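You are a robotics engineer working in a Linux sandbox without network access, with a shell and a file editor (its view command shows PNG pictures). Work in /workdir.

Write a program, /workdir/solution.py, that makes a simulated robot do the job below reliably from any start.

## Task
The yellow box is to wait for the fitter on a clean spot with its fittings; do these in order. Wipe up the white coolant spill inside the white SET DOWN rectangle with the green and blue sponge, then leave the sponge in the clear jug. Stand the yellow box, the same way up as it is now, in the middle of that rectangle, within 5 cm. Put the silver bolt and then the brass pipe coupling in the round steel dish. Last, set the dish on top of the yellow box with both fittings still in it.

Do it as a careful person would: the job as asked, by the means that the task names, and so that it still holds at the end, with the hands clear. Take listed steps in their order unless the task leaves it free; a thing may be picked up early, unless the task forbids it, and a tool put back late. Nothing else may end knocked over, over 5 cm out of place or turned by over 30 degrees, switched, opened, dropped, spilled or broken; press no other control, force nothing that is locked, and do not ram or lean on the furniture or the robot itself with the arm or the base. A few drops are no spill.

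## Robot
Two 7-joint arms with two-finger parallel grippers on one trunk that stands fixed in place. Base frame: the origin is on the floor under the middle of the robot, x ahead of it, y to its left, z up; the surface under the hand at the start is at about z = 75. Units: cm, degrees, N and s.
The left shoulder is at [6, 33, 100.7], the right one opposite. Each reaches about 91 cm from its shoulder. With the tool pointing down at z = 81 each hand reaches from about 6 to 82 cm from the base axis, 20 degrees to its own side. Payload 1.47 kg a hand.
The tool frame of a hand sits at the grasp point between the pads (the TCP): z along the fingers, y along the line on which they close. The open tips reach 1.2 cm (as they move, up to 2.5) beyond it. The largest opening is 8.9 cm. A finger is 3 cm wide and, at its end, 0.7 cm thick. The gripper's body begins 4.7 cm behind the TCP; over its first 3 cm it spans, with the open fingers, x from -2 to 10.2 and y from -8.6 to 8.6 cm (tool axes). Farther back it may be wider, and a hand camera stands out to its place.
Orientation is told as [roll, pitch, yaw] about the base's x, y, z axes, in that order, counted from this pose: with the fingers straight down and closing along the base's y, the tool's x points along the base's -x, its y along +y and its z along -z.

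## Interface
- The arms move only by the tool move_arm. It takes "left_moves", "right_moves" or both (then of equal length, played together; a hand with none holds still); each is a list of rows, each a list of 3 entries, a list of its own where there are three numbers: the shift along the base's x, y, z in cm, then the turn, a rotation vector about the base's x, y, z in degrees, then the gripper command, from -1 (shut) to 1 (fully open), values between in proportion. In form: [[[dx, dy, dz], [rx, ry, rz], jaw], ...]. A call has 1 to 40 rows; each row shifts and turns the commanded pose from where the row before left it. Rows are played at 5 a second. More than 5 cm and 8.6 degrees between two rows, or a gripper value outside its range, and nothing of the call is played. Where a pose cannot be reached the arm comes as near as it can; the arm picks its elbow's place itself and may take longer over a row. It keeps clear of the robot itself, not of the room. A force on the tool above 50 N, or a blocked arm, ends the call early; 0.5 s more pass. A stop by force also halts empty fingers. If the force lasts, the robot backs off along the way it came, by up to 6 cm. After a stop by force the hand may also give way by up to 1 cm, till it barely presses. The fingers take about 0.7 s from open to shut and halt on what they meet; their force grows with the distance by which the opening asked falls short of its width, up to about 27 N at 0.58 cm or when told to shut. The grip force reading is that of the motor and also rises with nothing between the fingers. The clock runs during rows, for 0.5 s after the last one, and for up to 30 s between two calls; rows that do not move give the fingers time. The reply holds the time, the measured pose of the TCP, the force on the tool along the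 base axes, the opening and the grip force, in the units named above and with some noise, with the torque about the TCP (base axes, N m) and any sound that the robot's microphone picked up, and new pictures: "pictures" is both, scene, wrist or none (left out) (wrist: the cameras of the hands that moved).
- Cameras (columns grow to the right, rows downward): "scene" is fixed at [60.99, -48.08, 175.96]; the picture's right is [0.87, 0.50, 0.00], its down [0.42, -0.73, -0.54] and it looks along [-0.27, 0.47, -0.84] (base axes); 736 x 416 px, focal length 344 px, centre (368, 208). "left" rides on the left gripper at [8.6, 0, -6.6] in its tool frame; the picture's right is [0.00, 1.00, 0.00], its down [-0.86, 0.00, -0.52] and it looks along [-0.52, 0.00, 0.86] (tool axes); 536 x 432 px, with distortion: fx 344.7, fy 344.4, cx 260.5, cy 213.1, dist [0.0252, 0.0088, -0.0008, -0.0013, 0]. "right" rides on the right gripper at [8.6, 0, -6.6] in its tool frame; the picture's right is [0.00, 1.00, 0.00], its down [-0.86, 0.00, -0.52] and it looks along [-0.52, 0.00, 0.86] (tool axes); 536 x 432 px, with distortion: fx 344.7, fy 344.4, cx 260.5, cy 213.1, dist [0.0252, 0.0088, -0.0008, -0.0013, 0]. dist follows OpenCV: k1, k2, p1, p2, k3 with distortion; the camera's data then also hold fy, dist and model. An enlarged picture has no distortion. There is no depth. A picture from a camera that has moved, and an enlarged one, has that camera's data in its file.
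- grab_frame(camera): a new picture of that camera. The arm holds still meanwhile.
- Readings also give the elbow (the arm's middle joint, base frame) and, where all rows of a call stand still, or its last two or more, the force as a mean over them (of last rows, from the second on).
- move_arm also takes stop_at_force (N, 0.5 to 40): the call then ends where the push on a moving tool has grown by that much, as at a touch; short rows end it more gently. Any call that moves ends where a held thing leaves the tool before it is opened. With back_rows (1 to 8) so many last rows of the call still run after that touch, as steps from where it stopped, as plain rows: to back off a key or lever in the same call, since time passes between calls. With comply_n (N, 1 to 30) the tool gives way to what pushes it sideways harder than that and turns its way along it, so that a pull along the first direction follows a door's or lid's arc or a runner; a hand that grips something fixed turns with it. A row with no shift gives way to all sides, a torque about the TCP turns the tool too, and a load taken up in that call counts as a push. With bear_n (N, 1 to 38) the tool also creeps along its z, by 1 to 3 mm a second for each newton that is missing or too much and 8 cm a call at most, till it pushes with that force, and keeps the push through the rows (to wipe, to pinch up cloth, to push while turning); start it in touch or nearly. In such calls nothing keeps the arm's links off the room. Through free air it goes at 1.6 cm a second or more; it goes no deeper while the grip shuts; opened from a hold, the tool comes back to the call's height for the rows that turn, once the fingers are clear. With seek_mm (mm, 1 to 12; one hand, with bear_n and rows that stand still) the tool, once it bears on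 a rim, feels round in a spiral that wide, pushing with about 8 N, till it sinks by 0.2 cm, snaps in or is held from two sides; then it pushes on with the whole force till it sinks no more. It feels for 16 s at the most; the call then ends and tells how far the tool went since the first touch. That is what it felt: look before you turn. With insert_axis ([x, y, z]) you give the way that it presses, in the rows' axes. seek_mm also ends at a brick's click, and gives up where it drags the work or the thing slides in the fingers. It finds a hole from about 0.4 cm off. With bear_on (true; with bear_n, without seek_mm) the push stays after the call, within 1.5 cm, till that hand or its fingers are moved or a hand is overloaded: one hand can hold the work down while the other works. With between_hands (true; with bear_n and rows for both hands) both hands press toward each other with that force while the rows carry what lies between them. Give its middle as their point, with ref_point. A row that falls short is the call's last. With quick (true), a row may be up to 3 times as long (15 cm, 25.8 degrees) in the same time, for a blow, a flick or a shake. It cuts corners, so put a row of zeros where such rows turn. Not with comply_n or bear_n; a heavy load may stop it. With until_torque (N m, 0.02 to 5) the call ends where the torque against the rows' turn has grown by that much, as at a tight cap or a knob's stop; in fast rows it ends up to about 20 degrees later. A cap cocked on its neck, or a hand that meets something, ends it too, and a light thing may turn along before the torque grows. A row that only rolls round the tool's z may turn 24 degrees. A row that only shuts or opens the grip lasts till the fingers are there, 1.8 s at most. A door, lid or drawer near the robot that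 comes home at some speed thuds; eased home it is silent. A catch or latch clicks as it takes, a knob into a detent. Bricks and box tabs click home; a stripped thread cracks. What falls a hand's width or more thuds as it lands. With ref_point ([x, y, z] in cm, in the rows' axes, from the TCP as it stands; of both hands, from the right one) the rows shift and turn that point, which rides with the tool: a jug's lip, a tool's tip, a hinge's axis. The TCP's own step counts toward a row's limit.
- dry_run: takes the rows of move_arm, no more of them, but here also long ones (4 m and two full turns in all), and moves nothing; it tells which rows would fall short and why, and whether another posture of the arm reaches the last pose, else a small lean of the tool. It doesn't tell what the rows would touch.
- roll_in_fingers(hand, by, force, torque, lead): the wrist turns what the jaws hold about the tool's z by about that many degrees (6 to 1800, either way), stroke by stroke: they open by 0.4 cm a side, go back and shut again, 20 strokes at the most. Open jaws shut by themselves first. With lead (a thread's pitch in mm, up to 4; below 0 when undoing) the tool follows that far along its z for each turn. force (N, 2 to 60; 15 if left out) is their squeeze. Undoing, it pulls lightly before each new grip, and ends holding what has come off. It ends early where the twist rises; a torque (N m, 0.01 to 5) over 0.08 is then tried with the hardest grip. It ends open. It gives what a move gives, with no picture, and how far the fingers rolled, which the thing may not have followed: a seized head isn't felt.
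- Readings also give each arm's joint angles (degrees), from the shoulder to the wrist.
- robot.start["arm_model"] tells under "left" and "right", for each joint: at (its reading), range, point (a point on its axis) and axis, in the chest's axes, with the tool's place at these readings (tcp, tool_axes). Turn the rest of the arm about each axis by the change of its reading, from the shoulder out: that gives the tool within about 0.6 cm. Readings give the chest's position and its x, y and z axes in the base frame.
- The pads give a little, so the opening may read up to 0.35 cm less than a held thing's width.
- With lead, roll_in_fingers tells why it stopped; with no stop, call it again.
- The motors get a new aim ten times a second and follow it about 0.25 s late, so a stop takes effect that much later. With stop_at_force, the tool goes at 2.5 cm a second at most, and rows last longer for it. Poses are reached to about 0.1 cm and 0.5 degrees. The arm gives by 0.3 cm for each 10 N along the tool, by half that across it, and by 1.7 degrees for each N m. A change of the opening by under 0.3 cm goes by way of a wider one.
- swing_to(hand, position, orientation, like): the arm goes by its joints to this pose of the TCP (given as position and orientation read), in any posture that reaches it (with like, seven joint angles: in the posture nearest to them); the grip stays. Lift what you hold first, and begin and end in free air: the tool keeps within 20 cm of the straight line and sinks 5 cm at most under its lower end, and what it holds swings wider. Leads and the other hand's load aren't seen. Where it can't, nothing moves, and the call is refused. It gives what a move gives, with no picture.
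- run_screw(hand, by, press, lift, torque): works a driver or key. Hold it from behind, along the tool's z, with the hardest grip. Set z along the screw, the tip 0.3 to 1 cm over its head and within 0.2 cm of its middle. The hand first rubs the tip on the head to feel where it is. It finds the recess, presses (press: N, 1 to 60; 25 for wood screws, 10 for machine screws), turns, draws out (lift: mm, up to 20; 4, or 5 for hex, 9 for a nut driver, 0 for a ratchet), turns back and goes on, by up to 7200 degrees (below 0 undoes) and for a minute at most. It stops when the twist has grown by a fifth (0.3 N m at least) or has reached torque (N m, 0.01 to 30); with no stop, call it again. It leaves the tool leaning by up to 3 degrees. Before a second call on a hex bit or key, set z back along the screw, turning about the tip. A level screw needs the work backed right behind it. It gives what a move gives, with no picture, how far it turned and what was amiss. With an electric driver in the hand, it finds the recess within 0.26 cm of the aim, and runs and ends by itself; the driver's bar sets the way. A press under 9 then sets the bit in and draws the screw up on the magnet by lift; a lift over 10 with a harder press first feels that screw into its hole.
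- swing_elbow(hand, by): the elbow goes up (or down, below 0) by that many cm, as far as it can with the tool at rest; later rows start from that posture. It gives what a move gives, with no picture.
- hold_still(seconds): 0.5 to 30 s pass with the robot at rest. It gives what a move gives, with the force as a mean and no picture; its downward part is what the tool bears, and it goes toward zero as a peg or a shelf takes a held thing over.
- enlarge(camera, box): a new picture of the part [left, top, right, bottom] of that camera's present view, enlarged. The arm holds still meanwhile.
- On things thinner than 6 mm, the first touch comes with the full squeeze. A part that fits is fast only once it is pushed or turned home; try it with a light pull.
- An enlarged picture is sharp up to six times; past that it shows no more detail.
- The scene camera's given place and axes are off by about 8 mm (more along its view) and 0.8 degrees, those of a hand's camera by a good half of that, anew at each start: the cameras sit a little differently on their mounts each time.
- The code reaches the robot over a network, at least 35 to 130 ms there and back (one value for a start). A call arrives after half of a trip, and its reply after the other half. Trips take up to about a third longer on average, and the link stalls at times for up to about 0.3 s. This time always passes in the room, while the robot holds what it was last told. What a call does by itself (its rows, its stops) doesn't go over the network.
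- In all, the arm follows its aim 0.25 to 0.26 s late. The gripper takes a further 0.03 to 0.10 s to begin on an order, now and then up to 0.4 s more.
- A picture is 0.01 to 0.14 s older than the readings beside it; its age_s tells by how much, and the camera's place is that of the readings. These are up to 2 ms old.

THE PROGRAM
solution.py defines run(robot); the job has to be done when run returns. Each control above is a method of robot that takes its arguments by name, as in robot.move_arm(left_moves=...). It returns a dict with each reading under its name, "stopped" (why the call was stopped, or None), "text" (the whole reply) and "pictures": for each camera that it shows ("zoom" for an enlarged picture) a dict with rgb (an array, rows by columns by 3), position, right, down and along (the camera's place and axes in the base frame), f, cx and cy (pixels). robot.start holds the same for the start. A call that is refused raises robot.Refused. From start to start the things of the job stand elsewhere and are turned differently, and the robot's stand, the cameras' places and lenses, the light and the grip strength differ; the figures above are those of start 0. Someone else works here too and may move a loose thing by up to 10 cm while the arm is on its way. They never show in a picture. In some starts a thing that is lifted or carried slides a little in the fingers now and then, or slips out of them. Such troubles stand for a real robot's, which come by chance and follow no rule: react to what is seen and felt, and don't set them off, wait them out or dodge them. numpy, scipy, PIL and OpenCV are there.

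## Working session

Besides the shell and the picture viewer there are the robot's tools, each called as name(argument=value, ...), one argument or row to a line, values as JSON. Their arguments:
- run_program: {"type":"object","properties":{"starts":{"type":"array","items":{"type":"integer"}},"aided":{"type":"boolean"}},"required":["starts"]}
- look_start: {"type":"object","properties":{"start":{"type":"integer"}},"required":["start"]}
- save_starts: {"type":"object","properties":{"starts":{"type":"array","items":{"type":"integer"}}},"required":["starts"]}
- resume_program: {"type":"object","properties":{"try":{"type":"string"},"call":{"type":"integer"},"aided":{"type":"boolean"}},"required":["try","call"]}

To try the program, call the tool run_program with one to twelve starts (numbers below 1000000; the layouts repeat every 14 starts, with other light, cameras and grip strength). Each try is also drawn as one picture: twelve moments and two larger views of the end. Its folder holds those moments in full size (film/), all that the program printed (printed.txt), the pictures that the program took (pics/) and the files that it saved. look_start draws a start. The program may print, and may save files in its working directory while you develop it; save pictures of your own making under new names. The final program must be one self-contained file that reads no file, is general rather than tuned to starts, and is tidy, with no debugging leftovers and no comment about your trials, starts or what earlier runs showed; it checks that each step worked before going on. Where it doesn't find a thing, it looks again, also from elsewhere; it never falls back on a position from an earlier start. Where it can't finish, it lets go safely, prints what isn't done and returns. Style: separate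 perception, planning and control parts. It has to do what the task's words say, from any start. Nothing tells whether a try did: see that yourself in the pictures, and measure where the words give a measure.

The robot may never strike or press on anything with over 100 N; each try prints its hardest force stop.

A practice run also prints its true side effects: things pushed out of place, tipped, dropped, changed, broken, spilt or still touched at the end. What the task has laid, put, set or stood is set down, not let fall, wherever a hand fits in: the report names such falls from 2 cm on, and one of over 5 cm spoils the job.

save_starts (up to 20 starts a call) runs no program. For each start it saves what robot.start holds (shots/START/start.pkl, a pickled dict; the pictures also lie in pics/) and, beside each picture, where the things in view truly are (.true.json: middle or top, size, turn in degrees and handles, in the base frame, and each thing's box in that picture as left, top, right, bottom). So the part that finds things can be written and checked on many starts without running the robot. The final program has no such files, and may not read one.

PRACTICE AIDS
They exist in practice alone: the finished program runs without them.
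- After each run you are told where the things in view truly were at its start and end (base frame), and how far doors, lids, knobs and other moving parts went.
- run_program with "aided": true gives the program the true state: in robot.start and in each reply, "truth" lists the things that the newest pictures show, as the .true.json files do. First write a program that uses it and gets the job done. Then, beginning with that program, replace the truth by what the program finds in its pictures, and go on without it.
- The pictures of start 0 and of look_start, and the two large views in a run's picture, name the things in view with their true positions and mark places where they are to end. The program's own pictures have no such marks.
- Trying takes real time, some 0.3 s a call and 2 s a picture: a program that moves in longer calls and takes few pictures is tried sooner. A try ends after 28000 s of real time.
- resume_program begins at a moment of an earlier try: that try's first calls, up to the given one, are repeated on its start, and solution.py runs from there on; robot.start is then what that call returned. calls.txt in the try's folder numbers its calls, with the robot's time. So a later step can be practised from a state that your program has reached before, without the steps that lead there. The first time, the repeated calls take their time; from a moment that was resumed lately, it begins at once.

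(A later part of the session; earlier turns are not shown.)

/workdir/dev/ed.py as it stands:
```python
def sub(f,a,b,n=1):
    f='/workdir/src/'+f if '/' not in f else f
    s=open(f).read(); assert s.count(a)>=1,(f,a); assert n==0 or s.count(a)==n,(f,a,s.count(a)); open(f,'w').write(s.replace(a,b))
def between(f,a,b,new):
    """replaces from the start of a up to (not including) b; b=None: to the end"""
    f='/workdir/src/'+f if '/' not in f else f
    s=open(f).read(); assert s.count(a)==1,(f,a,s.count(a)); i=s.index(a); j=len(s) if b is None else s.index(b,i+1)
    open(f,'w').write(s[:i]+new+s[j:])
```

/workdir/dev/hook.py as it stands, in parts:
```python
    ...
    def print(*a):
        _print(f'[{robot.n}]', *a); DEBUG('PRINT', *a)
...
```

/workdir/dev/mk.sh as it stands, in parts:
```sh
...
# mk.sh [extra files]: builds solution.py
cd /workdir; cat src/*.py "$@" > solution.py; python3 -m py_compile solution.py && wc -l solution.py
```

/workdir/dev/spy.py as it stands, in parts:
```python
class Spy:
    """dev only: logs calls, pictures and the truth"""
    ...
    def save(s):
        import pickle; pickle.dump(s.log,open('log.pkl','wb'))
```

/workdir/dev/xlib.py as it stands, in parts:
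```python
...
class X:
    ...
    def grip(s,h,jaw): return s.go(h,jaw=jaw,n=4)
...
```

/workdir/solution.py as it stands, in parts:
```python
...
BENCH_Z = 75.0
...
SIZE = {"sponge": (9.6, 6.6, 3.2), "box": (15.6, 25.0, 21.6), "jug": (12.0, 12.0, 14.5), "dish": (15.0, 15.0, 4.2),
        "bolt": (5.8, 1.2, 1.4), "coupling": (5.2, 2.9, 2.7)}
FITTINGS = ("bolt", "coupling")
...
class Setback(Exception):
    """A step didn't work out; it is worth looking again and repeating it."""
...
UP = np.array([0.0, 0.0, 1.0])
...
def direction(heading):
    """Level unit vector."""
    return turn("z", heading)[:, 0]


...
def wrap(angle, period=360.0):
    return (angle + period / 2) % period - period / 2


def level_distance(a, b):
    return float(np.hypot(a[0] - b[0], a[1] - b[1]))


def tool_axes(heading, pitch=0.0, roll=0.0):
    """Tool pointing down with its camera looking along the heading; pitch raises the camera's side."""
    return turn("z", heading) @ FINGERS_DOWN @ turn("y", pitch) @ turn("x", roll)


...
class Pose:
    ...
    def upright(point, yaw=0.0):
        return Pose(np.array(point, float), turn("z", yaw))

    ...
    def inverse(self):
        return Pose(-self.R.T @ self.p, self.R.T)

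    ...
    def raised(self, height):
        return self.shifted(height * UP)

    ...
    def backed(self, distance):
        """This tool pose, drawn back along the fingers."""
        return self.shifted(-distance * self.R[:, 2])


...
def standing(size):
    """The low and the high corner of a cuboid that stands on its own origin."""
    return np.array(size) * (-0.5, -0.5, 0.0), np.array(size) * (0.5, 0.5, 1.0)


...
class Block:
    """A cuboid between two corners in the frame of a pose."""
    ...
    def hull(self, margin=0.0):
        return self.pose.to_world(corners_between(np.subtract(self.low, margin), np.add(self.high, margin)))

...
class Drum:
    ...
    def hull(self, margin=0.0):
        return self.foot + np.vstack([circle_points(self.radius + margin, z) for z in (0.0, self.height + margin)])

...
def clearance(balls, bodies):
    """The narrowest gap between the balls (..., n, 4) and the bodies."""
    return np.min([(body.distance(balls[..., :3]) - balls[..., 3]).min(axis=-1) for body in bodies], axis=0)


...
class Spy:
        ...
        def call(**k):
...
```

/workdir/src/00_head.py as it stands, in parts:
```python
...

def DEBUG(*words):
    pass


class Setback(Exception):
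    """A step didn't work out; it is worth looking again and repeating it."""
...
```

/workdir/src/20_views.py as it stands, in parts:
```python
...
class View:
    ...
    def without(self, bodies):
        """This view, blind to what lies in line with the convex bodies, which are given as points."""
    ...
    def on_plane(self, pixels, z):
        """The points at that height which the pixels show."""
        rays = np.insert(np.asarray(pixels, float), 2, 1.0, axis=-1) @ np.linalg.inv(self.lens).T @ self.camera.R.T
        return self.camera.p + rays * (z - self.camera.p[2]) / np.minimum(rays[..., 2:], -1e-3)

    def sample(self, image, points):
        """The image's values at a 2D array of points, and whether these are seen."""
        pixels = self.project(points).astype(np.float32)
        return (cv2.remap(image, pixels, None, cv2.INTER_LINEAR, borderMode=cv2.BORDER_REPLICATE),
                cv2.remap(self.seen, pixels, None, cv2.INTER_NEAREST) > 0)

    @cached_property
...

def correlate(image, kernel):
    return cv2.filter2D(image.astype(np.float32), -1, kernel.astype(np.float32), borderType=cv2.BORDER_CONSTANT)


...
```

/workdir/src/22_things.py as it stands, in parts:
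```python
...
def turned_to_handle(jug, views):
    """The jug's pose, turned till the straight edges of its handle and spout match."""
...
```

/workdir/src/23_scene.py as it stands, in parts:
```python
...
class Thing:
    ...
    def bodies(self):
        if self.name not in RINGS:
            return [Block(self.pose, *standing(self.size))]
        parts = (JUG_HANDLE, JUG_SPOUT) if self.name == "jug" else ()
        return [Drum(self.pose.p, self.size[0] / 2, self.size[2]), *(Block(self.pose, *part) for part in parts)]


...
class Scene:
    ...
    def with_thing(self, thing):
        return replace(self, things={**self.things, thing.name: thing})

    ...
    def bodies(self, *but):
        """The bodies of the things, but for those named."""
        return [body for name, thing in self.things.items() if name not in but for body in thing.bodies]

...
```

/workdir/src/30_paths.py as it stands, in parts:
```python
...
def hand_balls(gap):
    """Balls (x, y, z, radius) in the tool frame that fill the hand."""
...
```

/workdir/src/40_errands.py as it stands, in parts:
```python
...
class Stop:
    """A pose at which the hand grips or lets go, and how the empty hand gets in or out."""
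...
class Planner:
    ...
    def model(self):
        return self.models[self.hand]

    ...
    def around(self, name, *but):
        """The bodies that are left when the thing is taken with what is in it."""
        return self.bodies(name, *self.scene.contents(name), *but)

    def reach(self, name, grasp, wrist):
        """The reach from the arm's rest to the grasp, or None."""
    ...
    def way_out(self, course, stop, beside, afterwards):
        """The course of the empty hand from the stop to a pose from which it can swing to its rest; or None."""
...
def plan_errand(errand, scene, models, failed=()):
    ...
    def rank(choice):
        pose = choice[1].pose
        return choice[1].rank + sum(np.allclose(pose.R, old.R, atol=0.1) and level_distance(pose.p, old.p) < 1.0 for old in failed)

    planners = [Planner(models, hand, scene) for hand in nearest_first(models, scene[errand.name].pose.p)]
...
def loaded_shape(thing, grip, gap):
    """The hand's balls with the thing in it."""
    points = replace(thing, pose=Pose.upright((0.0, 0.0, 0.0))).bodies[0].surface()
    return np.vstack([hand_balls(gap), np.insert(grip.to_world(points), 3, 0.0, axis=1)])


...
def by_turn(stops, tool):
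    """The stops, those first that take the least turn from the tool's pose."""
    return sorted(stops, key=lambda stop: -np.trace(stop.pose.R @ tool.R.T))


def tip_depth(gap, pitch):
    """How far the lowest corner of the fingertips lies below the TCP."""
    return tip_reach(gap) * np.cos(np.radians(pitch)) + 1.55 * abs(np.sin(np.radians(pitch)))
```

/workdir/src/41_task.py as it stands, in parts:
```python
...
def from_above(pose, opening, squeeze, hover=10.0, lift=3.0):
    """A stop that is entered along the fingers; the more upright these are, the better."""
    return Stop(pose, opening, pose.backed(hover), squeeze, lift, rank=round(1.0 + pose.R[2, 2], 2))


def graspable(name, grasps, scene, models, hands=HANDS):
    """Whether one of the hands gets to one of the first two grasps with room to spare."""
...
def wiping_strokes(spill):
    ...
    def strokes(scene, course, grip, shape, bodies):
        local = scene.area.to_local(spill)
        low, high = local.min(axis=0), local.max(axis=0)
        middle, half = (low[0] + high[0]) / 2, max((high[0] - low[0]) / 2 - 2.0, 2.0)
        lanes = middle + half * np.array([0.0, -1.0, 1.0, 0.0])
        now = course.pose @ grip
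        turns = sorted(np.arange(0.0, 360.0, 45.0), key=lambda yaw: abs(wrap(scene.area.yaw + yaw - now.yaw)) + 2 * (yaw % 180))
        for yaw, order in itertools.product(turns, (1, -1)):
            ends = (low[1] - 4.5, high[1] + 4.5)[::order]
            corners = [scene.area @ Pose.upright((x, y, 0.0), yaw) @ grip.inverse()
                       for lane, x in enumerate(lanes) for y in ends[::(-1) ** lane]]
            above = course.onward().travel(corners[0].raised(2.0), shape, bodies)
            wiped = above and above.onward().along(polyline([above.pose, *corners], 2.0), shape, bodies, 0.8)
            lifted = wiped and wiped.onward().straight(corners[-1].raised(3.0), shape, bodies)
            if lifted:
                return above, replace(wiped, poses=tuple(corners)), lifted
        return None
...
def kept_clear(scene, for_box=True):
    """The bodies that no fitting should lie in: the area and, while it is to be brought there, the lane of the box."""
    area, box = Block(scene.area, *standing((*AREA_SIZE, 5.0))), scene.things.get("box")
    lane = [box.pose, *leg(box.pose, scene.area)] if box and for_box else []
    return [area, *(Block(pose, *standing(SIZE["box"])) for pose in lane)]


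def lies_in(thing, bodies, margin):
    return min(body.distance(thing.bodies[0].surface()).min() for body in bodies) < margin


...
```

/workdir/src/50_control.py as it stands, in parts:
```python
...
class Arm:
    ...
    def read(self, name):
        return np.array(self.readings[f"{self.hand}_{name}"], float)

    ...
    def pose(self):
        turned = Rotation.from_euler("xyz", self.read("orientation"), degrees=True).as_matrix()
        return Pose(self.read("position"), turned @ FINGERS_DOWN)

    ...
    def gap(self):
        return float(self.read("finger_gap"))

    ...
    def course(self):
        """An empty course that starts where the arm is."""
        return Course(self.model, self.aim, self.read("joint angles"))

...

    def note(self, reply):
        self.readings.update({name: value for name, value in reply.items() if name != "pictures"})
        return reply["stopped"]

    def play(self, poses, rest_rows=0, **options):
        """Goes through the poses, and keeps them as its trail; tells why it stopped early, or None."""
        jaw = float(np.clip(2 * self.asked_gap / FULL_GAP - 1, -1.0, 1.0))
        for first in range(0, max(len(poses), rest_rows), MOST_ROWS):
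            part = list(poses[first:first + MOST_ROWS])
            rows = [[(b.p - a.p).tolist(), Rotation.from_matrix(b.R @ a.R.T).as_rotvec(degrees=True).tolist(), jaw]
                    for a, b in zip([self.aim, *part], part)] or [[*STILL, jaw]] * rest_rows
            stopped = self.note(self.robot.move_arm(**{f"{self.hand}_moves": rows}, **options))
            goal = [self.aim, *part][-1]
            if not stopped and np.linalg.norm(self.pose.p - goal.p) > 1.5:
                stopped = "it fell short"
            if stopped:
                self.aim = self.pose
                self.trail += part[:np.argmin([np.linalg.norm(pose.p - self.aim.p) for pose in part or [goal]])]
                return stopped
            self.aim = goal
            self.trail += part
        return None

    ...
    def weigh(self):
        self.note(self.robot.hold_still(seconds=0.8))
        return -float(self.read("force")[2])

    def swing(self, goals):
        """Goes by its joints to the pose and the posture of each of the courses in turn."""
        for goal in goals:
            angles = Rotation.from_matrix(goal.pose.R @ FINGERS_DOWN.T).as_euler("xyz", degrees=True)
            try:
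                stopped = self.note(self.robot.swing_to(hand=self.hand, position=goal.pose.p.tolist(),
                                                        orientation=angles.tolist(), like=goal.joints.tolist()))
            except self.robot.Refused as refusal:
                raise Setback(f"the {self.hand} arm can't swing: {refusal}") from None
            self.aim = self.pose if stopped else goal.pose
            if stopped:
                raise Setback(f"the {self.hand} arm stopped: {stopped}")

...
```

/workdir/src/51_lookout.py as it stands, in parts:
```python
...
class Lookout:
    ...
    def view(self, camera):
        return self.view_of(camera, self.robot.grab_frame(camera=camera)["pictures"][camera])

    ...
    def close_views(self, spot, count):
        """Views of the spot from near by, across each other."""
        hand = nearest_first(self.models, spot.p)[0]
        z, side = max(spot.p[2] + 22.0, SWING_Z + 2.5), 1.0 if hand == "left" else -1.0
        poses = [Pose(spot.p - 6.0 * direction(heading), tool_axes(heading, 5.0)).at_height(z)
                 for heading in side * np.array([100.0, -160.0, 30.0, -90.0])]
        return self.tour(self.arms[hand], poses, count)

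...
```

```bash
cd /workdir && cat > dev/dishstat.py <<'EOF'
import re,sys,glob
for f in sys.argv[1:]:
    L=open(f'/workdir/runs/{f}/trace.txt').read().split('\n')
    for i,l in enumerate(L):
        if l.startswith('   # errand dish'):
            hand=l.split()[4][0]; o=[]
            for m in L[i+1:]:
                if m.startswith('   # box'): break
                g=re.search(rf' {hand} p\[(\S+),(\S+),(\S+)\] o\S+ F\[\S+,\S+,(\S+)\] T\S+ gap(\S+) g(\S+)',m)
                if g and float(g[6])>3: o.append(f"{'H' if 'hold' in m else ''}z{float(g[3]):.1f}/w{-float(g[4]):.1f}/{g[5]}")
                t=re.search(r'TRUTH steel.* (\S+)\] yaw \S+ tilt (\S+)',m)
                if t: o.append(f"<{t[1]} t{t[2]}>")
            print(f[4:],' '.join(o))
EOF
python3 dev/dishstat.py $(ls runs | grep "^01[23]")
```

```text
start20 z78.9/w0.5/0.46 z81.8/w3.9/0.46 <79.8 t2> Hz81.8/w4.7/0.46 z103.1/w2.8/0.46 <101.1 t2> Hz103.0/w4.7/0.46 z100.5/w2.7/0.46 <98.7 t0>
start22 z79.0/w0.7/0.62 z81.8/w4.0/0.62 <79.9 t1> Hz81.8/w4.4/0.62 z102.9/w3.6/0.62 <100.9 t1> Hz102.9/w4.2/0.62 z100.6/w1.5/0.62 <98.7 t0>
start23 z78.9/w-1.1/0.61 z81.9/w4.0/0.61 <80.0 t1> Hz81.9/w4.0/0.61 z103.1/w3.1/0.61 <101.2 t1> Hz103.0/w4.3/0.61 z100.5/w2.8/0.61 <98.7 t0>
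start24 z78.9/w-1.0/0.61 z81.9/w5.8/0.61 <79.9 t1> Hz82.0/w4.3/0.61 z103.1/w4.6/0.61 <101.2 t1> Hz103.1/w4.9/0.61 z100.5/w1.8/0.61 <98.7 t0>
start25 z79.1/w-1.1/0.37 z82.0/w4.8/0.4 <79.8 t2> Hz82.0/w4.2/0.4 z102.8/w3.5/0.4 <100.6 t2> Hz102.8/w5.0/0.4 z100.8/w2.6/0.37 <98.7 t1>
start26 z78.9/w-1.6/0.37 z81.9/w4.3/0.37 <79.8 t2> Hz81.9/w4.6/0.37 z103.1/w4.1/0.37 <100.9 t3> Hz103.0/w4.9/0.37 z100.7/w1.7/0.37 <98.7 t1>
start27 z79.0/w-2.7/0.52 z82.0/w4.7/0.54 <79.9 t1> Hz81.9/w4.5/0.54 z103.0/w4.1/0.54 <100.9 t1> Hz103.1/w4.5/0.54 z100.6/w2.4/0.52 <98.7 t0>
start28 z79.0/w-2.9/0.42 z81.9/w5.2/0.42 <79.8 t2> Hz81.9/w3.9/0.42 z103.0/w2.9/0.42 <100.9 t2> Hz103.0/w4.0/0.42 z100.7/w2.2/0.42 <98.7 t0>
start30 z79.0/w-3.7/0.5 z82.0/w4.5/0.5 <80.0 t1> Hz82.0/w4.5/0.5 z103.2/w4.6/0.5 <101.2 t1> Hz103.2/w4.7/0.5 z100.5/w1.4/0.43 <98.7 t0>
start29 z78.9/w-0.4/0.39 z81.8/w4.6/0.39 <79.7 t2> Hz81.9/w4.8/0.39 z102.9/w4.1/0.39 <100.8 t2> Hz102.9/w4.0/0.39 z100.6/w2.1/0.39 <98.7 t0>
start31 z79.0/w0.2/0.36 z81.9/w4.1/0.36 <79.9 t2> Hz82.0/w4.4/0.36 z103.1/w3.8/0.36 <101.1 t1> Hz103.1/w4.0/0.36 z100.5/w2.6/0.3 <98.7 t0>
start32 z78.9/w-0.0/0.6 z81.9/w4.8/0.6 <79.9 t1> Hz81.9/w4.6/0.6 z102.9/w4.8/0.6 <100.7 t1> Hz103.0/w3.3/0.6 z100.8/w1.4/0.6 <98.7 t0>
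start34 z78.9/w0.3/0.28 z81.8/w5.5/0.28 <79.9 t1> Hz81.8/w4.5/0.28 z102.8/w3.8/0.28 <100.8 t1> Hz102.9/w3.3/0.28 z100.5/w2.2/0.28 <98.7 t0>
start35 z78.9/w-1.7/0.56 z82.0/w4.1/0.61 <80.0 t1> Hz81.9/w4.4/0.61 z103.0/w3.3/0.61 <101.1 t1> Hz103.0/w4.0/0.61 z100.5/w1.5/0.61 <98.7 t0>
start36 z79.0/w-1.0/0.59 z82.0/w4.2/0.59 <79.9 t1> Hz82.0/w3.8/0.59 z103.2/w4.1/0.59 <101.3 t1> Hz103.2/w5.2/0.59 z100.6/w2.3/0.59 <98.7 t0>
start37 z79.0/w-1.8/0.46 z81.9/w1.3/0.46 <77.7 t8> Hz81.9/w0.6/0.46 Hz81.9/w0.7/0.46 z80.3/w0.5/0.32 <77.1 t0>
start37 z79.0/w-1.5/0.61 z82.0/w4.8/0.61 <80.0 t1> Hz82.0/w3.5/0.61 z102.8/w4.3/0.57 <100.6 t2> Hz102.9/w4.2/0.57 z101.0/w2.0/0.57 <98.8 t1>
```

```bash
cd /workdir && cat src/10_geometry.py src/30_paths.py
```

```text
# ======================================================================================================
# Geometry
# ======================================================================================================

UP = np.array([0.0, 0.0, 1.0])
FINGERS_DOWN = np.diag([-1.0, 1.0, -1.0])
SPHERE_POINTS = np.array([np.array(way) / np.linalg.norm(way) for way in itertools.product((-1, 0, 1), repeat=3)
                          if any(way)])


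def turn(axis, angle):
    """Rotation matrix about one of the axes "x", "y" and "z"."""
    c, s = np.cos(np.radians(angle)), np.sin(np.radians(angle))
    return np.array({"x": [[1, 0, 0], [0, c, -s], [0, s, c]],
                     "y": [[c, 0, s], [0, 1, 0], [-s, 0, c]],
                     "z": [[c, -s, 0], [s, c, 0], [0, 0, 1]]}[axis], float)


def direction(heading):
    """Level unit vector."""
    return turn("z", heading)[:, 0]


def heading_of(vector):
    return float(np.degrees(np.arctan2(vector[1], vector[0])))


def wrap(angle, period=360.0):
    return (angle + period / 2) % period - period / 2


def level_distance(a, b):
    return float(np.hypot(a[0] - b[0], a[1] - b[1]))


def tool_axes(heading, pitch=0.0, roll=0.0):
    """Tool pointing down with its camera looking along the heading; pitch raises the camera's side."""
    return turn("z", heading) @ FINGERS_DOWN @ turn("y", pitch) @ turn("x", roll)


@dataclass(frozen=True, eq=False)
class Pose:
    p: np.ndarray
    R: np.ndarray

    @staticmethod
    def upright(point, yaw=0.0):
        return Pose(np.array(point, float), turn("z", yaw))

    @property
    def yaw(self):
        return heading_of(self.R[:, 0])

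    def __matmul__(self, other):
        return Pose(self.p + self.R @ other.p, self.R @ other.R)

    def inverse(self):
        return Pose(-self.R.T @ self.p, self.R.T)

    def to_world(self, points):
        return np.asarray(points, float) @ self.R.T + self.p

    def to_local(self, points):
        return (np.asarray(points, float) - self.p) @ self.R

    def shifted(self, shift):
        return Pose(self.p + shift, self.R)

    def raised(self, height):
        return self.shifted(height * UP)

    def at_height(self, z):
        return self.raised(z - self.p[2])

    def backed(self, distance):
        """This tool pose, drawn back along the fingers."""
        return self.shifted(-distance * self.R[:, 2])


def leg(start, goal, step=4.5, turn_step=8.0):
    """Evenly spaced poses after start, up to goal: the fingers swing by the shortest arc and roll about themselves."""
    normal = np.cross(start.R[:, 2], goal.R[:, 2])
    sine = np.linalg.norm(normal)
    swing = normal * np.arctan2(sine, start.R[:, 2] @ goal.R[:, 2]) / max(sine, 1e-9)
    roll = heading_of(((Rotation.from_rotvec(swing).as_matrix() @ start.R).T @ goal.R)[:, 0])
    count = max(np.linalg.norm(goal.p - start.p) / step,
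                np.hypot(np.degrees(np.linalg.norm(swing)), roll) / turn_step)
    count = int(np.ceil(count - 1e-3))
    if count == 0:
        return []
    parts = np.arange(1, count + 1) / count
    swings = Rotation.from_rotvec(parts[:, None] * swing).as_matrix()
    return [Pose(start.p + part * (goal.p - start.p), swung @ start.R @ turn("z", part * roll))
            for part, swung in zip(parts, swings)]


def polyline(corners, step=4.5):
    """Poses along straight legs through the corners, without the first."""
    return [pose for a, b in zip(corners, corners[1:]) for pose in leg(a, b, step)]


def corners_between(low, high):
    return np.array(list(itertools.product(*zip(low, high))), float)


def standing(size):
    """The low and the high corner of a cuboid that stands on its own origin."""
    return np.array(size) * (-0.5, -0.5, 0.0), np.array(size) * (0.5, 0.5, 1.0)


def circle_points(radius, height, count=20):
    return np.array([radius * direction(angle) + height * UP for angle in np.arange(count) * 360.0 / count])


@dataclass(frozen=True, eq=False)
class Block:
    """A cuboid between two corners in the frame of a pose."""
    pose: Pose
    low: tuple
    high: tuple

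    def distance(self, points):
        local = self.pose.to_local(points)
        out = np.maximum(self.low - local, local - self.high)
        return np.linalg.norm(np.maximum(out, 0.0), axis=-1) + np.minimum(out.max(axis=-1), 0.0)

    def hull(self, margin=0.0):
        return self.pose.to_world(corners_between(np.subtract(self.low, margin), np.add(self.high, margin)))

    def surface(self):
        sides = [np.linspace(a, b, int((b - a) / 3.0) + 2) for a, b in zip(self.low, self.high)]
        points = np.array(list(itertools.product(*sides)))
        return self.pose.to_world(points[np.any((points == self.low) | (points == self.high), axis=1)])


@dataclass(frozen=True, eq=False)
class Drum:
    """An upright cylinder."""
    foot: np.ndarray
    radius: float
    height: float

    def distance(self, points):
        offset = points - self.foot
        side, top = np.hypot(offset[..., 0], offset[..., 1]) - self.radius, offset[..., 2] - self.height
        return np.hypot(np.maximum(side, 0.0), np.maximum(top, 0.0)) + np.minimum(np.maximum(side, top), 0.0)

    def hull(self, margin=0.0):
        return self.foot + np.vstack([circle_points(self.radius + margin, z) for z in (0.0, self.height + margin)])

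    def surface(self):
        return np.vstack([self.hull(), self.foot + circle_points(self.radius / 2, 0.0)])


@dataclass(frozen=True, eq=False)
class Balls:
    """A body made of balls (x, y, z, radius)."""
    balls: np.ndarray

    def distance(self, points):
        apart = np.linalg.norm(points[..., None, :] - self.balls[:, :3], axis=-1)
        return (apart - self.balls[:, 3]).min(axis=-1)


def place_balls(pose, balls):
    return np.column_stack([pose.to_world(balls[:, :3]), balls[:, 3]])


def clearance(balls, bodies):
    """The narrowest gap between the balls (..., n, 4) and the bodies."""
    return np.min([(body.distance(balls[..., :3]) - balls[..., 3]).min(axis=-1) for body in bodies], axis=0)

# ======================================================================================================
# Planning: the robot's shape, obstacles and paths
# ======================================================================================================

JOINT_MARGIN = 6.0
STRAIGHTEST_ELBOW = 32.0
TURN_WEIGHT = 20.0      # cm that a radian counts for when solving for joints


def tip_reach(gap):
    """How far the fingertips stand out beyond the TCP."""
    return float(np.interp(gap, (0.0, 2.4, 4.5, 5.8, 7.5, FULL_GAP), (2.35, 2.5, 2.38, 2.15, 1.75, 1.2)))


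def hand_balls(gap):
    """Balls (x, y, z, radius) in the tool frame that fill the hand."""
    tip, pad = tip_reach(gap), gap / 2
    gaps = (0.0, 3.1, 5.8, FULL_GAP)
    link_y, link_z = np.interp(gap, gaps, (4.4, 5.9, 7.0, 7.9)), np.interp(gap, gaps, (-3.9, -4.5, -5.5, -6.9))
    half = [(x, pad + 0.35, tip - 0.35, 0.35) for x in (-1.2, 0.0, 1.2)]
    half += [(x, pad + 0.7, tip - back, 0.7) for x in (-0.9, 0.9) for back in (1.5, 3.0)]
    half += [(x, pad + 0.95, tip - 4.6, 0.7) for x in (-0.7, 0.7)]
    half += [(0.0, (pad + 0.95 + link_y) / 2, (tip - 4.6 + link_z) / 2, 0.8), (0.0, link_y, link_z, 0.8)]
    half += [(0.0, 2.9, -7.0, 2.4), (0.0, 2.0, -10.5, 3.2), (0.0, 1.2, -14.0, 3.9)]
    middle = [(0.0, 0.0, -7.0, 2.4), (0.0, 0.0, -19.0, 5.0), (0.0, 0.0, -24.5, 5.5),
              (-4.0, 0.0, -9.3, 2.1), (-4.0, 0.0, -11.0, 2.1), (9.2, 0.0, -8.2, 2.0), (5.5, 0.0, -10.8, 1.2)]
    return np.array(half + [(x, -y, z, r) for x, y, z, r in half] + middle)


class ArmModel:
    """Kinematics of one arm."""

    LINK_RADII = np.array([7.0, 7.0, 8.0, 6.5, 6.0, 6.0, 6.0, 5.5, 5.5, 6.0])

    def __init__(self, model, chest):
        self.zero = np.array(model["at"], float)
        self.low, self.high = np.array(model["range"], float).T
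        self.points = chest.to_world(model["point"])
        self.axes = np.array(model["axis"], float) @ chest.R.T
        self.axes /= np.linalg.norm(self.axes, axis=1, keepdims=True)
        self.tool = chest @ Pose(np.array(model["tcp"], float),
                                 Rotation.from_matrix(np.array(model["tool_axes"], float).T).as_matrix())
        self.cross = np.cross(np.eye(3), self.axes[:, None, :])
        self.shoulder = self.points[0]

    @cached_property
    def rest(self):
        """The arm drawn back and up, out of the other's way."""
        return self.waiting(24.0, 4.0, 24.0)

    @cached_property
    def ready(self):
        """The hand high over the middle of the bench."""
        return self.waiting(36.0, -20.0, 22.0)

    @cached_property
    def resting_body(self):
        """The arm at rest, with the room round its shoulder that the other arm is kept out of."""
        balls = self.balls(self.rest.joints, np.array([(3.0, 0.0, -5.0, 9.0), (0.0, 0.0, -17.0, 6.0)]))
        return Balls(np.vstack([balls, (*self.shoulder, 9.5)]))

    def waiting(self, ahead, outward, up):
        side = np.sign(self.shoulder[1])
        pose = Pose(self.shoulder + (ahead, side * outward, up), tool_axes(side * 120.0))
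        return Course(self, pose, self.posture(pose))

    def forward(self, joints):
        """The tool's pose, and a point on and the axis of each joint."""
        angles = np.radians(joints - self.zero)[:, None, None]
        turns = np.eye(3) + np.sin(angles) * self.cross + (1 - np.cos(angles)) * (self.cross @ self.cross)
        R, shift = np.eye(3), np.zeros(3)
        points, axes = np.empty((7, 3)), np.empty((7, 3))
        for i in range(7):
            points[i], axes[i] = R @ self.points[i] + shift, R @ self.axes[i]
            R = R @ turns[i]
            shift = points[i] - R @ self.points[i]
        return Pose(shift, R) @ self.tool, points, axes

    def allows(self, joints):
        return bool(np.all((joints > self.low + JOINT_MARGIN) & (joints < self.high - JOINT_MARGIN)))

    def solve(self, joints, goal, rounds=8):
        """Joints that reach the goal with the least motion, as the robot's own choice does; or None."""
        for _ in range(rounds):
            tool, points, axes = self.forward(joints)
            twist = cv2.Rodrigues(goal.R @ tool.R.T)[0].ravel()
            error = np.concatenate([goal.p - tool.p, TURN_WEIGHT * twist])
            if error @ error < 0.04:
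                return joints
            lever = tool.p - points
            linear = axes[:, (1, 2, 0)] * lever[:, (2, 0, 1)] - axes[:, (2, 0, 1)] * lever[:, (1, 2, 0)]
            jacobian = np.vstack([linear.T, TURN_WEIGHT * axes.T])
            change = np.degrees(jacobian.T @ np.linalg.solve(jacobian @ jacobian.T + 2.0 * np.eye(6), error))
            joints = joints + change * min(1.0, 25.0 / np.abs(change).max())
        return None

    def posture(self, goal, wrist=(0.0, 70.0)):
        """Joints for the goal with the elbow up and joints five and six near the given angles; or None."""
        towards = heading_of(goal.backed(24.7).p - self.shoulder) * np.sign(self.axes[0, 2])
        joints = np.array([towards, 10.0, 0.0, 100.0, *wrist, 0.0])
        joints[6] = heading_of((self.forward(joints)[0].R.T @ goal.R)[:, 0]) * np.sign(self.axes[6] @ self.tool.R[:, 2])
        joints = self.solve(joints, goal, rounds=40)
        if joints is None:
            return None
        joints[6] = wrap(joints[6])
        return joints if self.allows(joints) and joints[3] > STRAIGHTEST_ELBOW else None

    def follow(self, joints, poses):
        """The joints at each of the poses, or None where the arm can't keep to them in comfort."""
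        track = []
        for pose in poses:
            after = self.solve(joints, pose)
            if after is None or not self.allows(after) or np.abs(after - joints).max() > 35.0:
                return None
            if after[3] < min(STRAIGHTEST_ELBOW, joints[3] - 0.5):
                return None
            joints = after
            track.append(joints)
        return track

    def balls(self, joints, tool_balls):
        """Balls in the base frame that fill the arm's links, and then the given ones of the tool frame."""
        tool, points, axes = self.forward(joints)
        elbow, wrist = points[3], points[4]
        forearm = axes[4] * np.sign(axes[4] @ (elbow - wrist))
        links = [(self.shoulder + points[2]) / 2, points[2], elbow]
        links += [wrist + along * forearm for along in (30.0, 22.0, 14.0, 7.0)]
        links += [wrist + 3.0 * axes[5], wrist - 3.0 * axes[5], wrist]
        centres = np.vstack([links, tool.to_world(tool_balls[:, :3])])
        return np.column_stack([centres, np.concatenate([self.LINK_RADII, tool_balls[:, 3]])])


@dataclass(frozen=True, eq=False)
class Course:
    """Where an arm will be after some poses, and the least room that it has on the way."""
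    model: ArmModel
    pose: Pose
    joints: np.ndarray
    poses: tuple = ()
    room: float = np.inf

    def onward(self):
        """An empty course from the end of this one."""
        return replace(self, poses=())

    def room_along(self, track, shape, bodies):
        """The room at each of the postures. The fingers and the load may come down to the bench, the rest nearly."""
        balls = np.array([self.model.balls(joints, shape) for joints in track])
        bulky = balls[:, balls[0, :, 3] > 0.75]
        return np.minimum(clearance(balls, bodies), 3.0 * ((bulky[..., 2] - bulky[..., 3]).min(axis=1) - BENCH_Z - 0.3))

    def along(self, poses, shape, bodies, margin):
        """The course continued through the poses, or None. A tight start may be left, but not made tighter."""
        if not poses:
            return self
        track = self.model.follow(self.joints, poses)
        if track is None:
            return None
        room = self.room_along([self.joints] + track, shape, bodies)
        if room[1:].min() < min(margin, room[0] - 0.2) or room[-1] < min(margin, room[0] + 0.5):
            return None
        return replace(self, pose=poses[-1], joints=track[-1], poses=self.poses + tuple(poses),
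                       room=min(self.room, room[1:].min()))

    def straight(self, goal, shape, bodies, margin=0.3, step=2.5):
        return self.along(leg(self.pose, goal, step), shape, bodies, margin)

    def routes(self, goal):
        """Ways to the goal as lists of corners, those first that stay lowest, so that a slip does the least harm."""
        start, lowest = self.pose, min(self.pose.p[2], goal.p[2])
        back = direction(heading_of(start.p - goal.p))
        for distance in (18.0, 22.0, 26.0) if goal.p[2] > lowest + 10.0 else ():
            if distance < level_distance(start.p, goal.p):
                above = goal.shifted(distance * back)
                yield [start, above.at_height(lowest), above, goal]
        for height in [lowest, lowest + 2.5] + [z for z in BENCH_Z + np.array([12.0, 22.0, 30.0, 38.0]) if z > lowest + 4.0]:
            first, last = start.at_height(max(height, start.p[2])), goal.at_height(max(height, goal.p[2]))
            yield [start, first, last, goal]
            for aside in (6.0, -6.0, 12.0, -12.0) if max(height, goal.p[2]) < BENCH_Z + 15.0 else ():
                across = leg(first, last, 2.0)
                if len(across) > 5:
                    yield [start, first, across[len(across) // 2].shifted(aside * np.cross(UP, back)), last, goal]

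    def travel(self, goal, shape, bodies, margin=1.5, step=4.5):
        """The course continued to the goal by the first free route, or None."""
        if clearance(place_balls(goal, shape), bodies) < margin:
            return None
        for corners in self.routes(goal):
            poses = polyline(corners, step)
            balls = np.array([place_balls(pose, shape) for pose in [goal, *poses[len(poses) // 3::3]]])
            if clearance(balls, bodies).min() > margin and balls[..., 2].min() > BENCH_Z + 0.8:
                course = self.along(poses, shape, bodies, margin)
                if course:
                    return course
        return None

    def swings_to(self, goal, bodies):
        """The courses to swing to in turn, so that the open hand and the arm keep well clear on the way to the goal."""
        for route in ([goal], [self.model.ready, goal]):
            track = np.vstack([np.linspace(a.joints, b.joints, 14) for a, b in zip([self, *route], route)])
            room = self.room_along(track, hand_balls(FULL_GAP), bodies)
            if room.min() > min(3.0, room[0] - 0.1):
                return route
        return None
```

```bash
cd /workdir && python3 - <<'EOF'
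import glob,re
for f in sorted(glob.glob('src/*.py')):
    s=open(f).read()
    s=s.replace('def DEBUG(*words):\n    pass\n\n\n','')
    s=''.join(l for l in s.splitlines(True) if not l.strip().startswith('DEBUG('))
    open(f,'w').write(s)
EOF
cat > dev/hook.py <<'EOF'


_run = run
def run(robot):
    robot = Spy(robot); G = globals()
    def DEBUG(*w):
        robot.f.write('   # ' + ' '.join(str(x) for x in w) + '\n'); robot.f.flush()
    def after(owner, name, log):
        fn = G[name] if owner is None else getattr(owner, name)
        def wrapped(*a, **k):
            r = fn(*a, **k); log(r, *a); return r
        G.__setitem__(name, wrapped) if owner is None else setattr(owner, name, wrapped)
    seen = []
    def short(m, t): return f"{m:.2f}@{t.pose.p[:2].round(1).tolist()}".replace(' ', '') if t and t.pose else '-'
    after(None, 'find_on_bench', lambda r, name, *a: seen.append(f"{name} {short(*r)}"))
    after(None, 'find_stowed', lambda r, name, *a: r[1] and seen.append(f"/{short(*r)}"))
    def flush(tag):
        DEBUG(tag, ' '.join(seen)); seen.clear()
    after(None, 'read_scene', lambda r, *a: flush('scene'))
    after(None, 'find_again', lambda r, name, v, sc: flush(f"again (last {sc[name].pose.p[:2].round(1).tolist()})"))
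    after(None, 'colour_has_spread', lambda r, *a: r and DEBUG('spread'))
    def stock(r, job):
        DEBUG('undone', job.undone, 'spill', len(job.spill)); robot.tag = 'undone'
    after(Job, 'take_stock', stock)
    def errand(r, w, lookout, e, reach):
        DEBUG('errand', e.name, e.holder or ('drag' if e.drags else 'wipe' if e.strokes else 'lay'), reach.hand, reach.grasp.pose.p.round(1), reach.way_in.joints.round())
        robot.tag = 'errand ' + e.name
    after(Worker, '__init__', errand)
    global print
    _print = print
    def print(*a):
        _print(f'[{robot.n}]', *a); DEBUG('PRINT', *a)
    try: _run(robot)
    finally: robot.save()
EOF
grep -n DEBUG src/*.py; awk 'length>120{print FILENAME":"FNR": "$0}' src/*.py | sed 's/^src\///'
```

```text
20_views.py:25:         rgb = cv2.remap(picture["rgb"].astype(np.float32), source, None, cv2.INTER_LINEAR, borderMode=cv2.BORDER_REPLICATE)
20_views.py:107:         for axis, line in enumerate((scores[row, max(column - 1, 0):column + 2], scores[max(row - 1, 0):row + 2, column])):
21_area.py:32:     """Pixels on the tape's middle line within reach of where it should be, and the outward normal of each one's side."""
21_area.py:81:     spans = [((-x, side * y), (x, side * y)) for side in (-1, 1)] + [((side * x, -y), (side * x, y)) for side in (-1, 1)]
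22_things.py:61:         middle = view.on_plane(np.array([moments["m10"], moments["m01"]]) / moments["m00"], chart.pose.p[2] + SIZE[name][2] / 2)
22_things.py:117:     return Pose.upright((*exact.x[:2], chart.pose.p[2]), wrap(exact.x[2], 180.0)), float(np.mean(np.abs(exact.fun) < 0.4))
23_scene.py:7: SURE = {"box": 0.55, "sponge": 0.6, "dish": 0.33, "jug": 0.25, "coupling": 0.3, "bolt": 0.42}   # least match, in search order
23_scene.py:70:         views = views if name == "box" else [view.without(scene.things["box"].bodies[0].hull(0.3)[None]) if "box" in scene.things
23_scene.py:115:     match, thing = max([pair for *pair, least in found if pair[0] > least], key=lambda pair: pair[0], default=(0.0, None))
30_paths.py:177:         for height in [lowest, lowest + 2.5] + [z for z in BENCH_Z + np.array([12.0, 22.0, 30.0, 38.0]) if z > lowest + 4.0]:
40_errands.py:113:         beside = self.around(errand.name, errand.holder) + (self.scene["jug"].bodies[1:2] if errand.holder == "jug" else [])
40_errands.py:124:                 away = down and self.way_out(down, place, beside, around + replace(thing, pose=place.pose @ grip).bodies)
40_errands.py:131:         return errand.strokes(self.scene, course, grip, loaded_shape(self.scene[errand.name], grip, gap), self.around(errand.name))
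40_errands.py:151:         return choice[1].rank + sum(np.allclose(pose.R, old.R, atol=0.1) and level_distance(pose.p, old.p) < 1.0 for old in failed)
41_task.py:17:         if reach and clearance(planner.model.balls(reach.way_in.joints, hand_balls(grasp.opening)), planner.bodies(name)) > 2.5:
41_task.py:37:         return [from_above(sponge.pose @ Pose((height - 0.3) * UP, tool_axes(flip)), opening, squeeze) for flip in (0.0, 180.0)]
41_task.py:39:              @ Pose(np.array([length / 2 - 0.2, 0.0, max(height / 2 + 1.0, tip_depth(squeeze, pitch) + 0.3)]), tool_axes(0.0, pitch))
41_task.py:64:         spots = [spot for spot in spots if np.all(Block(spot, *standing(sponge.size)).distance(np.reshape(spill, (-1, 3))) > 1.5)]
41_task.py:69:                 tried[key] = graspable("sponge", sponge_end_grasps, scene.with_thing(replace(sponge, pose=spot)), models, hands)
41_task.py:83:         turns = sorted(np.arange(0.0, 360.0, 45.0), key=lambda yaw: abs(wrap(scene.area.yaw + yaw - now.yaw)) + 2 * (yaw % 180))
41_task.py:142:         return by_turn([from_above(spot @ grip.inverse(), width + 1.0, 0.0, hover=7.0, lift=6.5) for spot in spots], tool)
41_task.py:161:         for distance, heading in itertools.product((6.0, 10.0, 14.0, 20.0, 26.0, 32.0, 38.0), np.arange(0.0, 360.0, 30.0)):
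41_task.py:164:             if not scene.on_worktop(spot.p, 6.0) or (name in FITTINGS and lies_in(laid, kept_clear(scene) + scene.bodies(name), 4.0)):
51_lookout.py:85:             scene = scene.with_thing(replace(jug, pose=turned_to_handle(jug.pose, views + self.close_views(jug.pose, 1))))
51_lookout.py:93:         """The thing as a fresh picture shows it. The box is too big for the near hand's camera, so the fixed one is asked."""
60_job.py:48:         """Points that span what is left of the spill. One that no view shows may be anywhere, so the area is wiped widely."""
60_job.py:65:         """The errands that make room for the step, the one that does it, and those that may help where it can't be done."""
```

```bash
cd /workdir && cp -r src dev/src_before_tidy && python3 - <<'EOF'
exec(open('/workdir/dev/ed.py').read())
f='20_views.py'
sub(f,'''        rgb = cv2.remap(picture["rgb"].astype(np.float32), source, None, cv2.INTER_LINEAR, borderMode=cv2.BORDER_REPLICATE)
''','''        rgb = look_up(picture["rgb"].astype(np.float32), source)
''')
sub(f,'''        return (cv2.remap(image, pixels, None, cv2.INTER_LINEAR, borderMode=cv2.BORDER_REPLICATE),
                cv2.remap(self.seen, pixels, None, cv2.INTER_NEAREST) > 0)
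''','''        return look_up(image, pixels), cv2.remap(self.seen, pixels, None, cv2.INTER_NEAREST) > 0
''')
sub(f,'''def correlate(''','''def look_up(image, pixels):
    return cv2.remap(image, pixels, None, cv2.INTER_LINEAR, borderMode=cv2.BORDER_REPLICATE)


def correlate(''')
sub(f,'''        for axis, line in enumerate((scores[row, max(column - 1, 0):column + 2], scores[max(row - 1, 0):row + 2, column])):
''','''        lines = scores[row, max(column - 1, 0):column + 2], scores[max(row - 1, 0):row + 2, column]
        for axis, line in enumerate(lines):
''')
f='21_area.py'
sub(f,'''"""Pixels on the tape's middle line within reach of where it should be, and the outward normal of each one's side."""''',
 '''"""Pixels on the tape's middle line, within reach of where it should be, and the outward normal at each."""''')
sub(f,'''    spans = [((-x, side * y), (x, side * y)) for side in (-1, 1)] + [((side * x, -y), (side * x, y)) for side in (-1, 1)]
''','''    spans = [((-x, -y), (x, -y)), ((-x, y), (x, y)), ((-x, -y), (-x, y)), ((x, -y), (x, y))]
''')
f='22_things.py'
sub(f,'''        middle = view.on_plane(np.array([moments["m10"], moments["m01"]]) / moments["m00"], chart.pose.p[2] + SIZE[name][2] / 2)
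''','''        centroid = np.array([moments["m10"], moments["m01"]]) / moments["m00"]
        middle = view.on_plane(centroid, chart.pose.p[2] + SIZE[name][2] / 2)
''')
sub(f,'''    return Pose.upright((*exact.x[:2], chart.pose.p[2]), wrap(exact.x[2], 180.0)), float(np.mean(np.abs(exact.fun) < 0.4))
''','''    pose = Pose.upright((*exact.x[:2], chart.pose.p[2]), wrap(exact.x[2], 180.0))
    return pose, float(np.mean(np.abs(exact.fun) < 0.4))
''')
f='23_scene.py'
sub(f,'''SURE = {"box": 0.55, "sponge": 0.6, "dish": 0.33, "jug": 0.25, "coupling": 0.3, "bolt": 0.42}   # least match, in search order
''','''# The least match for each thing, in the order in which they are looked for.
SURE = {"box": 0.55, "sponge": 0.6, "dish": 0.33, "jug": 0.25, "coupling": 0.3, "bolt": 0.42}
''')
sub(f,'''        views = views if name == "box" else [view.without(scene.things["box"].bodies[0].hull(0.3)[None]) if "box" in scene.things
                                             else view for view in views]
''','''        if name == "sponge" and "box" in scene.things:
            views = [view.without([scene["box"].bodies[0].hull(0.3)]) for view in views]
''')
sub(f,'''    match, thing = max([pair for *pair, least in found if pair[0] > least], key=lambda pair: pair[0], default=(0.0, None))
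''','''    sure = [(match, thing) for match, thing, least in found if match > least]
    match, thing = max(sure, key=lambda pair: pair[0], default=(0.0, None))
''')
f='30_paths.py'
sub(f,'''        for height in [lowest, lowest + 2.5] + [z for z in BENCH_Z + np.array([12.0, 22.0, 30.0, 38.0]) if z > lowest + 4.0]:
''','''        levels = BENCH_Z + np.array([12.0, 22.0, 30.0, 38.0])
        for height in (lowest, lowest + 2.5, *levels[levels > lowest + 4.0]):
''')
f='40_errands.py'
sub(f,'''        beside = self.around(errand.name, errand.holder) + (self.scene["jug"].bodies[1:2] if errand.holder == "jug" else [])
''','''        handle = self.scene["jug"].bodies[1:2] if errand.holder == "jug" else []
        beside = self.around(errand.name, errand.holder) + handle
''')
sub(f,'''                away = down and self.way_out(down, place, beside, around + replace(thing, pose=place.pose @ grip).bodies)
''','''                afterwards = around + replace(thing, pose=place.pose @ grip).bodies
                away = down and self.way_out(down, place, beside, afterwards)
''')
sub(f,'''        return errand.strokes(self.scene, course, grip, loaded_shape(self.scene[errand.name], grip, gap), self.around(errand.name))
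''','''        shape = loaded_shape(self.scene[errand.name], grip, gap)
        return errand.strokes(self.scene, course, grip, shape, self.around(errand.name))
''')
sub(f,'''        pose = choice[1].pose
        return choice[1].rank + sum(np.allclose(pose.R, old.R, atol=0.1) and level_distance(pose.p, old.p) < 1.0 for old in failed)
''','''        _, grasp, _ = choice
        alike = [old for old in failed if np.allclose(grasp.pose.R, old.R, atol=0.1)]
        return grasp.rank + sum(level_distance(grasp.pose.p, old.p) < 1.0 for old in alike)
''')
f='41_task.py'
sub(f,'''        if reach and clearance(planner.model.balls(reach.way_in.joints, hand_balls(grasp.opening)), planner.bodies(name)) > 2.5:
            return True
''','''        if reach:
            balls = planner.model.balls(reach.way_in.joints, hand_balls(grasp.opening))
            if clearance(balls, planner.bodies(name)) > 2.5:
                return True
''')
sub(f,'''        return [from_above(sponge.pose @ Pose((height - 0.3) * UP, tool_axes(flip)), opening, squeeze) for flip in (0.0, 180.0)]
    poses = [sponge.pose @ Pose.upright((0.0, 0.0, 0.0), flip)
             @ Pose(np.array([length / 2 - 0.2, 0.0, max(height / 2 + 1.0, tip_depth(squeeze, pitch) + 0.3)]), tool_axes(0.0, pitch))
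             for pitch in (63.0, 55.0) for flip in (0.0, 180.0)]
    return [Stop(pose, opening, pose.backed(5.0).raised(5.0), squeeze) for pose in poses]
''','''        poses = [sponge.pose @ Pose((height - 0.3) * UP, tool_axes(flip)) for flip in (0.0, 180.0)]
        return [from_above(pose, opening, squeeze) for pose in poses]
    stops = []
    for pitch, flip in itertools.product((63.0, 55.0), (0.0, 180.0)):
        point = (length / 2 - 0.2) * direction(flip) + max(height / 2 + 1.0, tip_depth(squeeze, pitch) + 0.3) * UP
        pose = sponge.pose @ Pose(point, tool_axes(flip, pitch))
        stops.append(Stop(pose, opening, pose.backed(5.0).raised(5.0), squeeze))
    return stops
''')
sub(f,'''        spots = [spot for spot in spots if np.all(Block(spot, *standing(sponge.size)).distance(np.reshape(spill, (-1, 3))) > 1.5)]
''','''        wet = np.reshape(spill, (-1, 3))
        spots = [spot for spot in spots if np.all(Block(spot, *standing(sponge.size)).distance(wet) > 1.5)]
''')
sub(f,'''                tried[key] = graspable("sponge", sponge_end_grasps, scene.with_thing(replace(sponge, pose=spot)), models, hands)
''','''                then = scene.with_thing(replace(sponge, pose=spot))
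                tried[key] = graspable("sponge", sponge_end_grasps, then, models, hands)
''')
sub(f,'''        now = course.pose @ grip
        turns = sorted(np.arange(0.0, 360.0, 45.0), key=lambda yaw: abs(wrap(scene.area.yaw + yaw - now.yaw)) + 2 * (yaw % 180))
''','''        now = (course.pose @ grip).yaw - scene.area.yaw
        turns = sorted(np.arange(0.0, 360.0, 45.0), key=lambda yaw: abs(wrap(yaw - now)) + 2 * (yaw % 180))
''')
sub(f,'''        return by_turn([from_above(spot @ grip.inverse(), width + 1.0, 0.0, hover=7.0, lift=6.5) for spot in spots], tool)
''','''        stops = [from_above(spot @ grip.inverse(), width + 1.0, 0.0, hover=7.0, lift=6.5) for spot in spots]
        return by_turn(stops, tool)
''')
sub(f,'''        for distance, heading in itertools.product((6.0, 10.0, 14.0, 20.0, 26.0, 32.0, 38.0), np.arange(0.0, 360.0, 30.0)):
''','''        taken = kept_clear(scene) + scene.bodies(name)
        for distance, heading in itertools.product((6, 10, 14, 20, 26, 32, 38), np.arange(0.0, 360.0, 30.0)):
''')
sub(f,'''(name in FITTINGS and lies_in(laid, kept_clear(scene) + scene.bodies(name), 4.0))''','''(name in FITTINGS and lies_in(laid, taken, 4.0))''')
f='51_lookout.py'
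sub(f,'''            scene = scene.with_thing(replace(jug, pose=turned_to_handle(jug.pose, views + self.close_views(jug.pose, 1))))
''','''            turned = turned_to_handle(jug.pose, views + self.close_views(jug.pose, 1))
            scene = scene.with_thing(replace(jug, pose=turned))
''')
sub(f,'''"""The thing as a fresh picture shows it. The box is too big for the near hand's camera, so the fixed one is asked."""''',
 '''"""The thing as a fresh picture shows it. The box is too big for the hand's camera, so the fixed one looks."""''')
f='60_job.py'
sub(f,'''"""Points that span what is left of the spill. One that no view shows may be anywhere, so the area is wiped widely."""''',
 '''"""Points that span what is left of the spill. Before the first wipe, one that isn't seen may be anywhere."""''')
sub(f,'''"""The errands that make room for the step, the one that does it, and those that may help where it can't be done."""''',
 '''"""The errands that make room for the step, the one that does it, and those that help if it can't be done."""''')
f='50_control.py'
sub(f,'''    def note(self, reply):
        self.readings''','''    def call(self, control, **arguments):
        """Works one of the robot's controls and notes the readings; tells why it stopped early, or None."""
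        try:
            reply = control(**arguments)
        except self.robot.Refused as refusal:
            raise Setback(f"the {self.hand} arm refused: {refusal}") from None
        self.readings''')
sub(f,'''self.note(self.robot.move_arm(**{f"{self.hand}_moves": rows}, **options))''','''self.call(self.robot.move_arm, **{f"{self.hand}_moves": rows}, **options)''')
sub(f,'''self.note(self.robot.hold_still(seconds=0.8))''','''self.call(self.robot.hold_still, seconds=0.8)''')
between(f,'''            try:
                stopped = self.note(self.robot.swing_to''','            self.aim = self.pose if stopped','''            stopped = self.call(self.robot.swing_to, hand=self.hand, position=goal.pose.p.tolist(),
                                orientation=angles.tolist(), like=goal.joints.tolist())
''')
EOF
awk 'length>120{print FILENAME":"FNR": "$0}' src/*.py; dev/mk.sh; python3 -m pyflakes solution.py 2>&1 | head; python3 - <<'EOF'
import ast,re
s=open('/workdir/solution.py').read()
names=set(re.findall(r'^\s*(?:def|class) (\w+)',s,re.M))|set(re.findall(r'^([A-Z_]+) =',s,re.M))
print([n for n in names if len(re.findall(r'\b'+n+r'\b',s))<2])
print(re.findall(r'\n{4,}',s).__len__(), [m.start() for m in re.finditer(r'[^\n]\n\n# =====',s)].__len__())
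EOF
cat dev/plantest.py | head -40
```

```text
1858 solution.py
python3.13: No module named pyflakes
['__getitem__', '__matmul__']
0 2
exec(open('/workdir/dev/surv.py').read())
def desc(pose):
    z=pose.R[:,2]; return f"{pose.p.round(0)} tilt{np.degrees(np.arccos(-z[2])):.0f} hd{heading_of(-pose.R[:,0]):.0f}"
def do(err,sc,label,quiet=False):
    t0=time.process_time(); r=plan_errand(err,sc,MODELS); t=time.process_time()-t0
    if r is None:
        print(f'   {label}: NONE t{t:.1f}'); return None
    th=sc[err.name]; grip=r.grasp.pose.inverse()@th.pose; P=Planner(MODELS,r.hand,sc)
    c=r.way_in.straight(r.grasp.pose.raised(r.grasp.lift),loaded_shape(th,grip,r.grasp.squeeze),P.around(err.name,th.stowed and HOLDERS[err.name]))
    if err.strokes: c=P.strokes(err,c,grip,r.grasp.squeeze)[-1]
    d=P.delivery(err,c.onward(),grip,r.grasp.squeeze)
    new=d.place.pose@grip
    if not quiet: print(f"   {label}: {r.hand} {desc(r.grasp.pose)} sw{len(r.swings)} q{r.way_in.joints.round().astype(int)} -> {desc(d.place.pose)} rows{len(d.across.poses)} top{max(p.p[2] for p in d.across.poses):.1f} high{sum(p.p[2]>88 for p in d.across.poses)} room {r.way_in.room:.1f}/{d.room:.1f} t{t:.1f}")
    return sc.with_thing(replace(th,pose=Pose.upright(new.p,new.yaw),stowed=bool(err.holder)))
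if __name__=='__main__':
  for k in (map(int,sys.argv[1:]) if len(sys.argv)>1 else range(14)):
    sc=true_scene(LAY[k]); print(k,sc.area.p[:2],{n:(*t.pose.p[:2].round(0).tolist(),round(t.pose.yaw)) for n,t in sc.things.items()})
    spill=sc.area.to_world([[-5.5,-6,0],[4.8,2.5,0]])
    s2=do(wiping(spill,MODELS),sc,'wipe')
    if not s2 or k in (12,13):
        s2=do(dragging(MODELS),sc,'drag'); s2=s2 and do(wiping(spill,MODELS),s2,'wipe')
    if s2: do(stowing('sponge'),s2,'stow')
    sc=replace(sc,things={n:t for n,t in sc.things.items() if n!='sponge'})
    for n in FITTINGS:
        if lies_in(sc[n],kept_clear(sc),1.5): sc=do(moving_aside(n,MODELS),sc,'aside '+n) or sc
    sc=do(STANDING_BOX,sc,'box') or sc.with_thing(replace(sc['box'],pose=sc.area))
    for n in (*FITTINGS,'dish'): sc=do(stowing(n),sc,n) or sc
```

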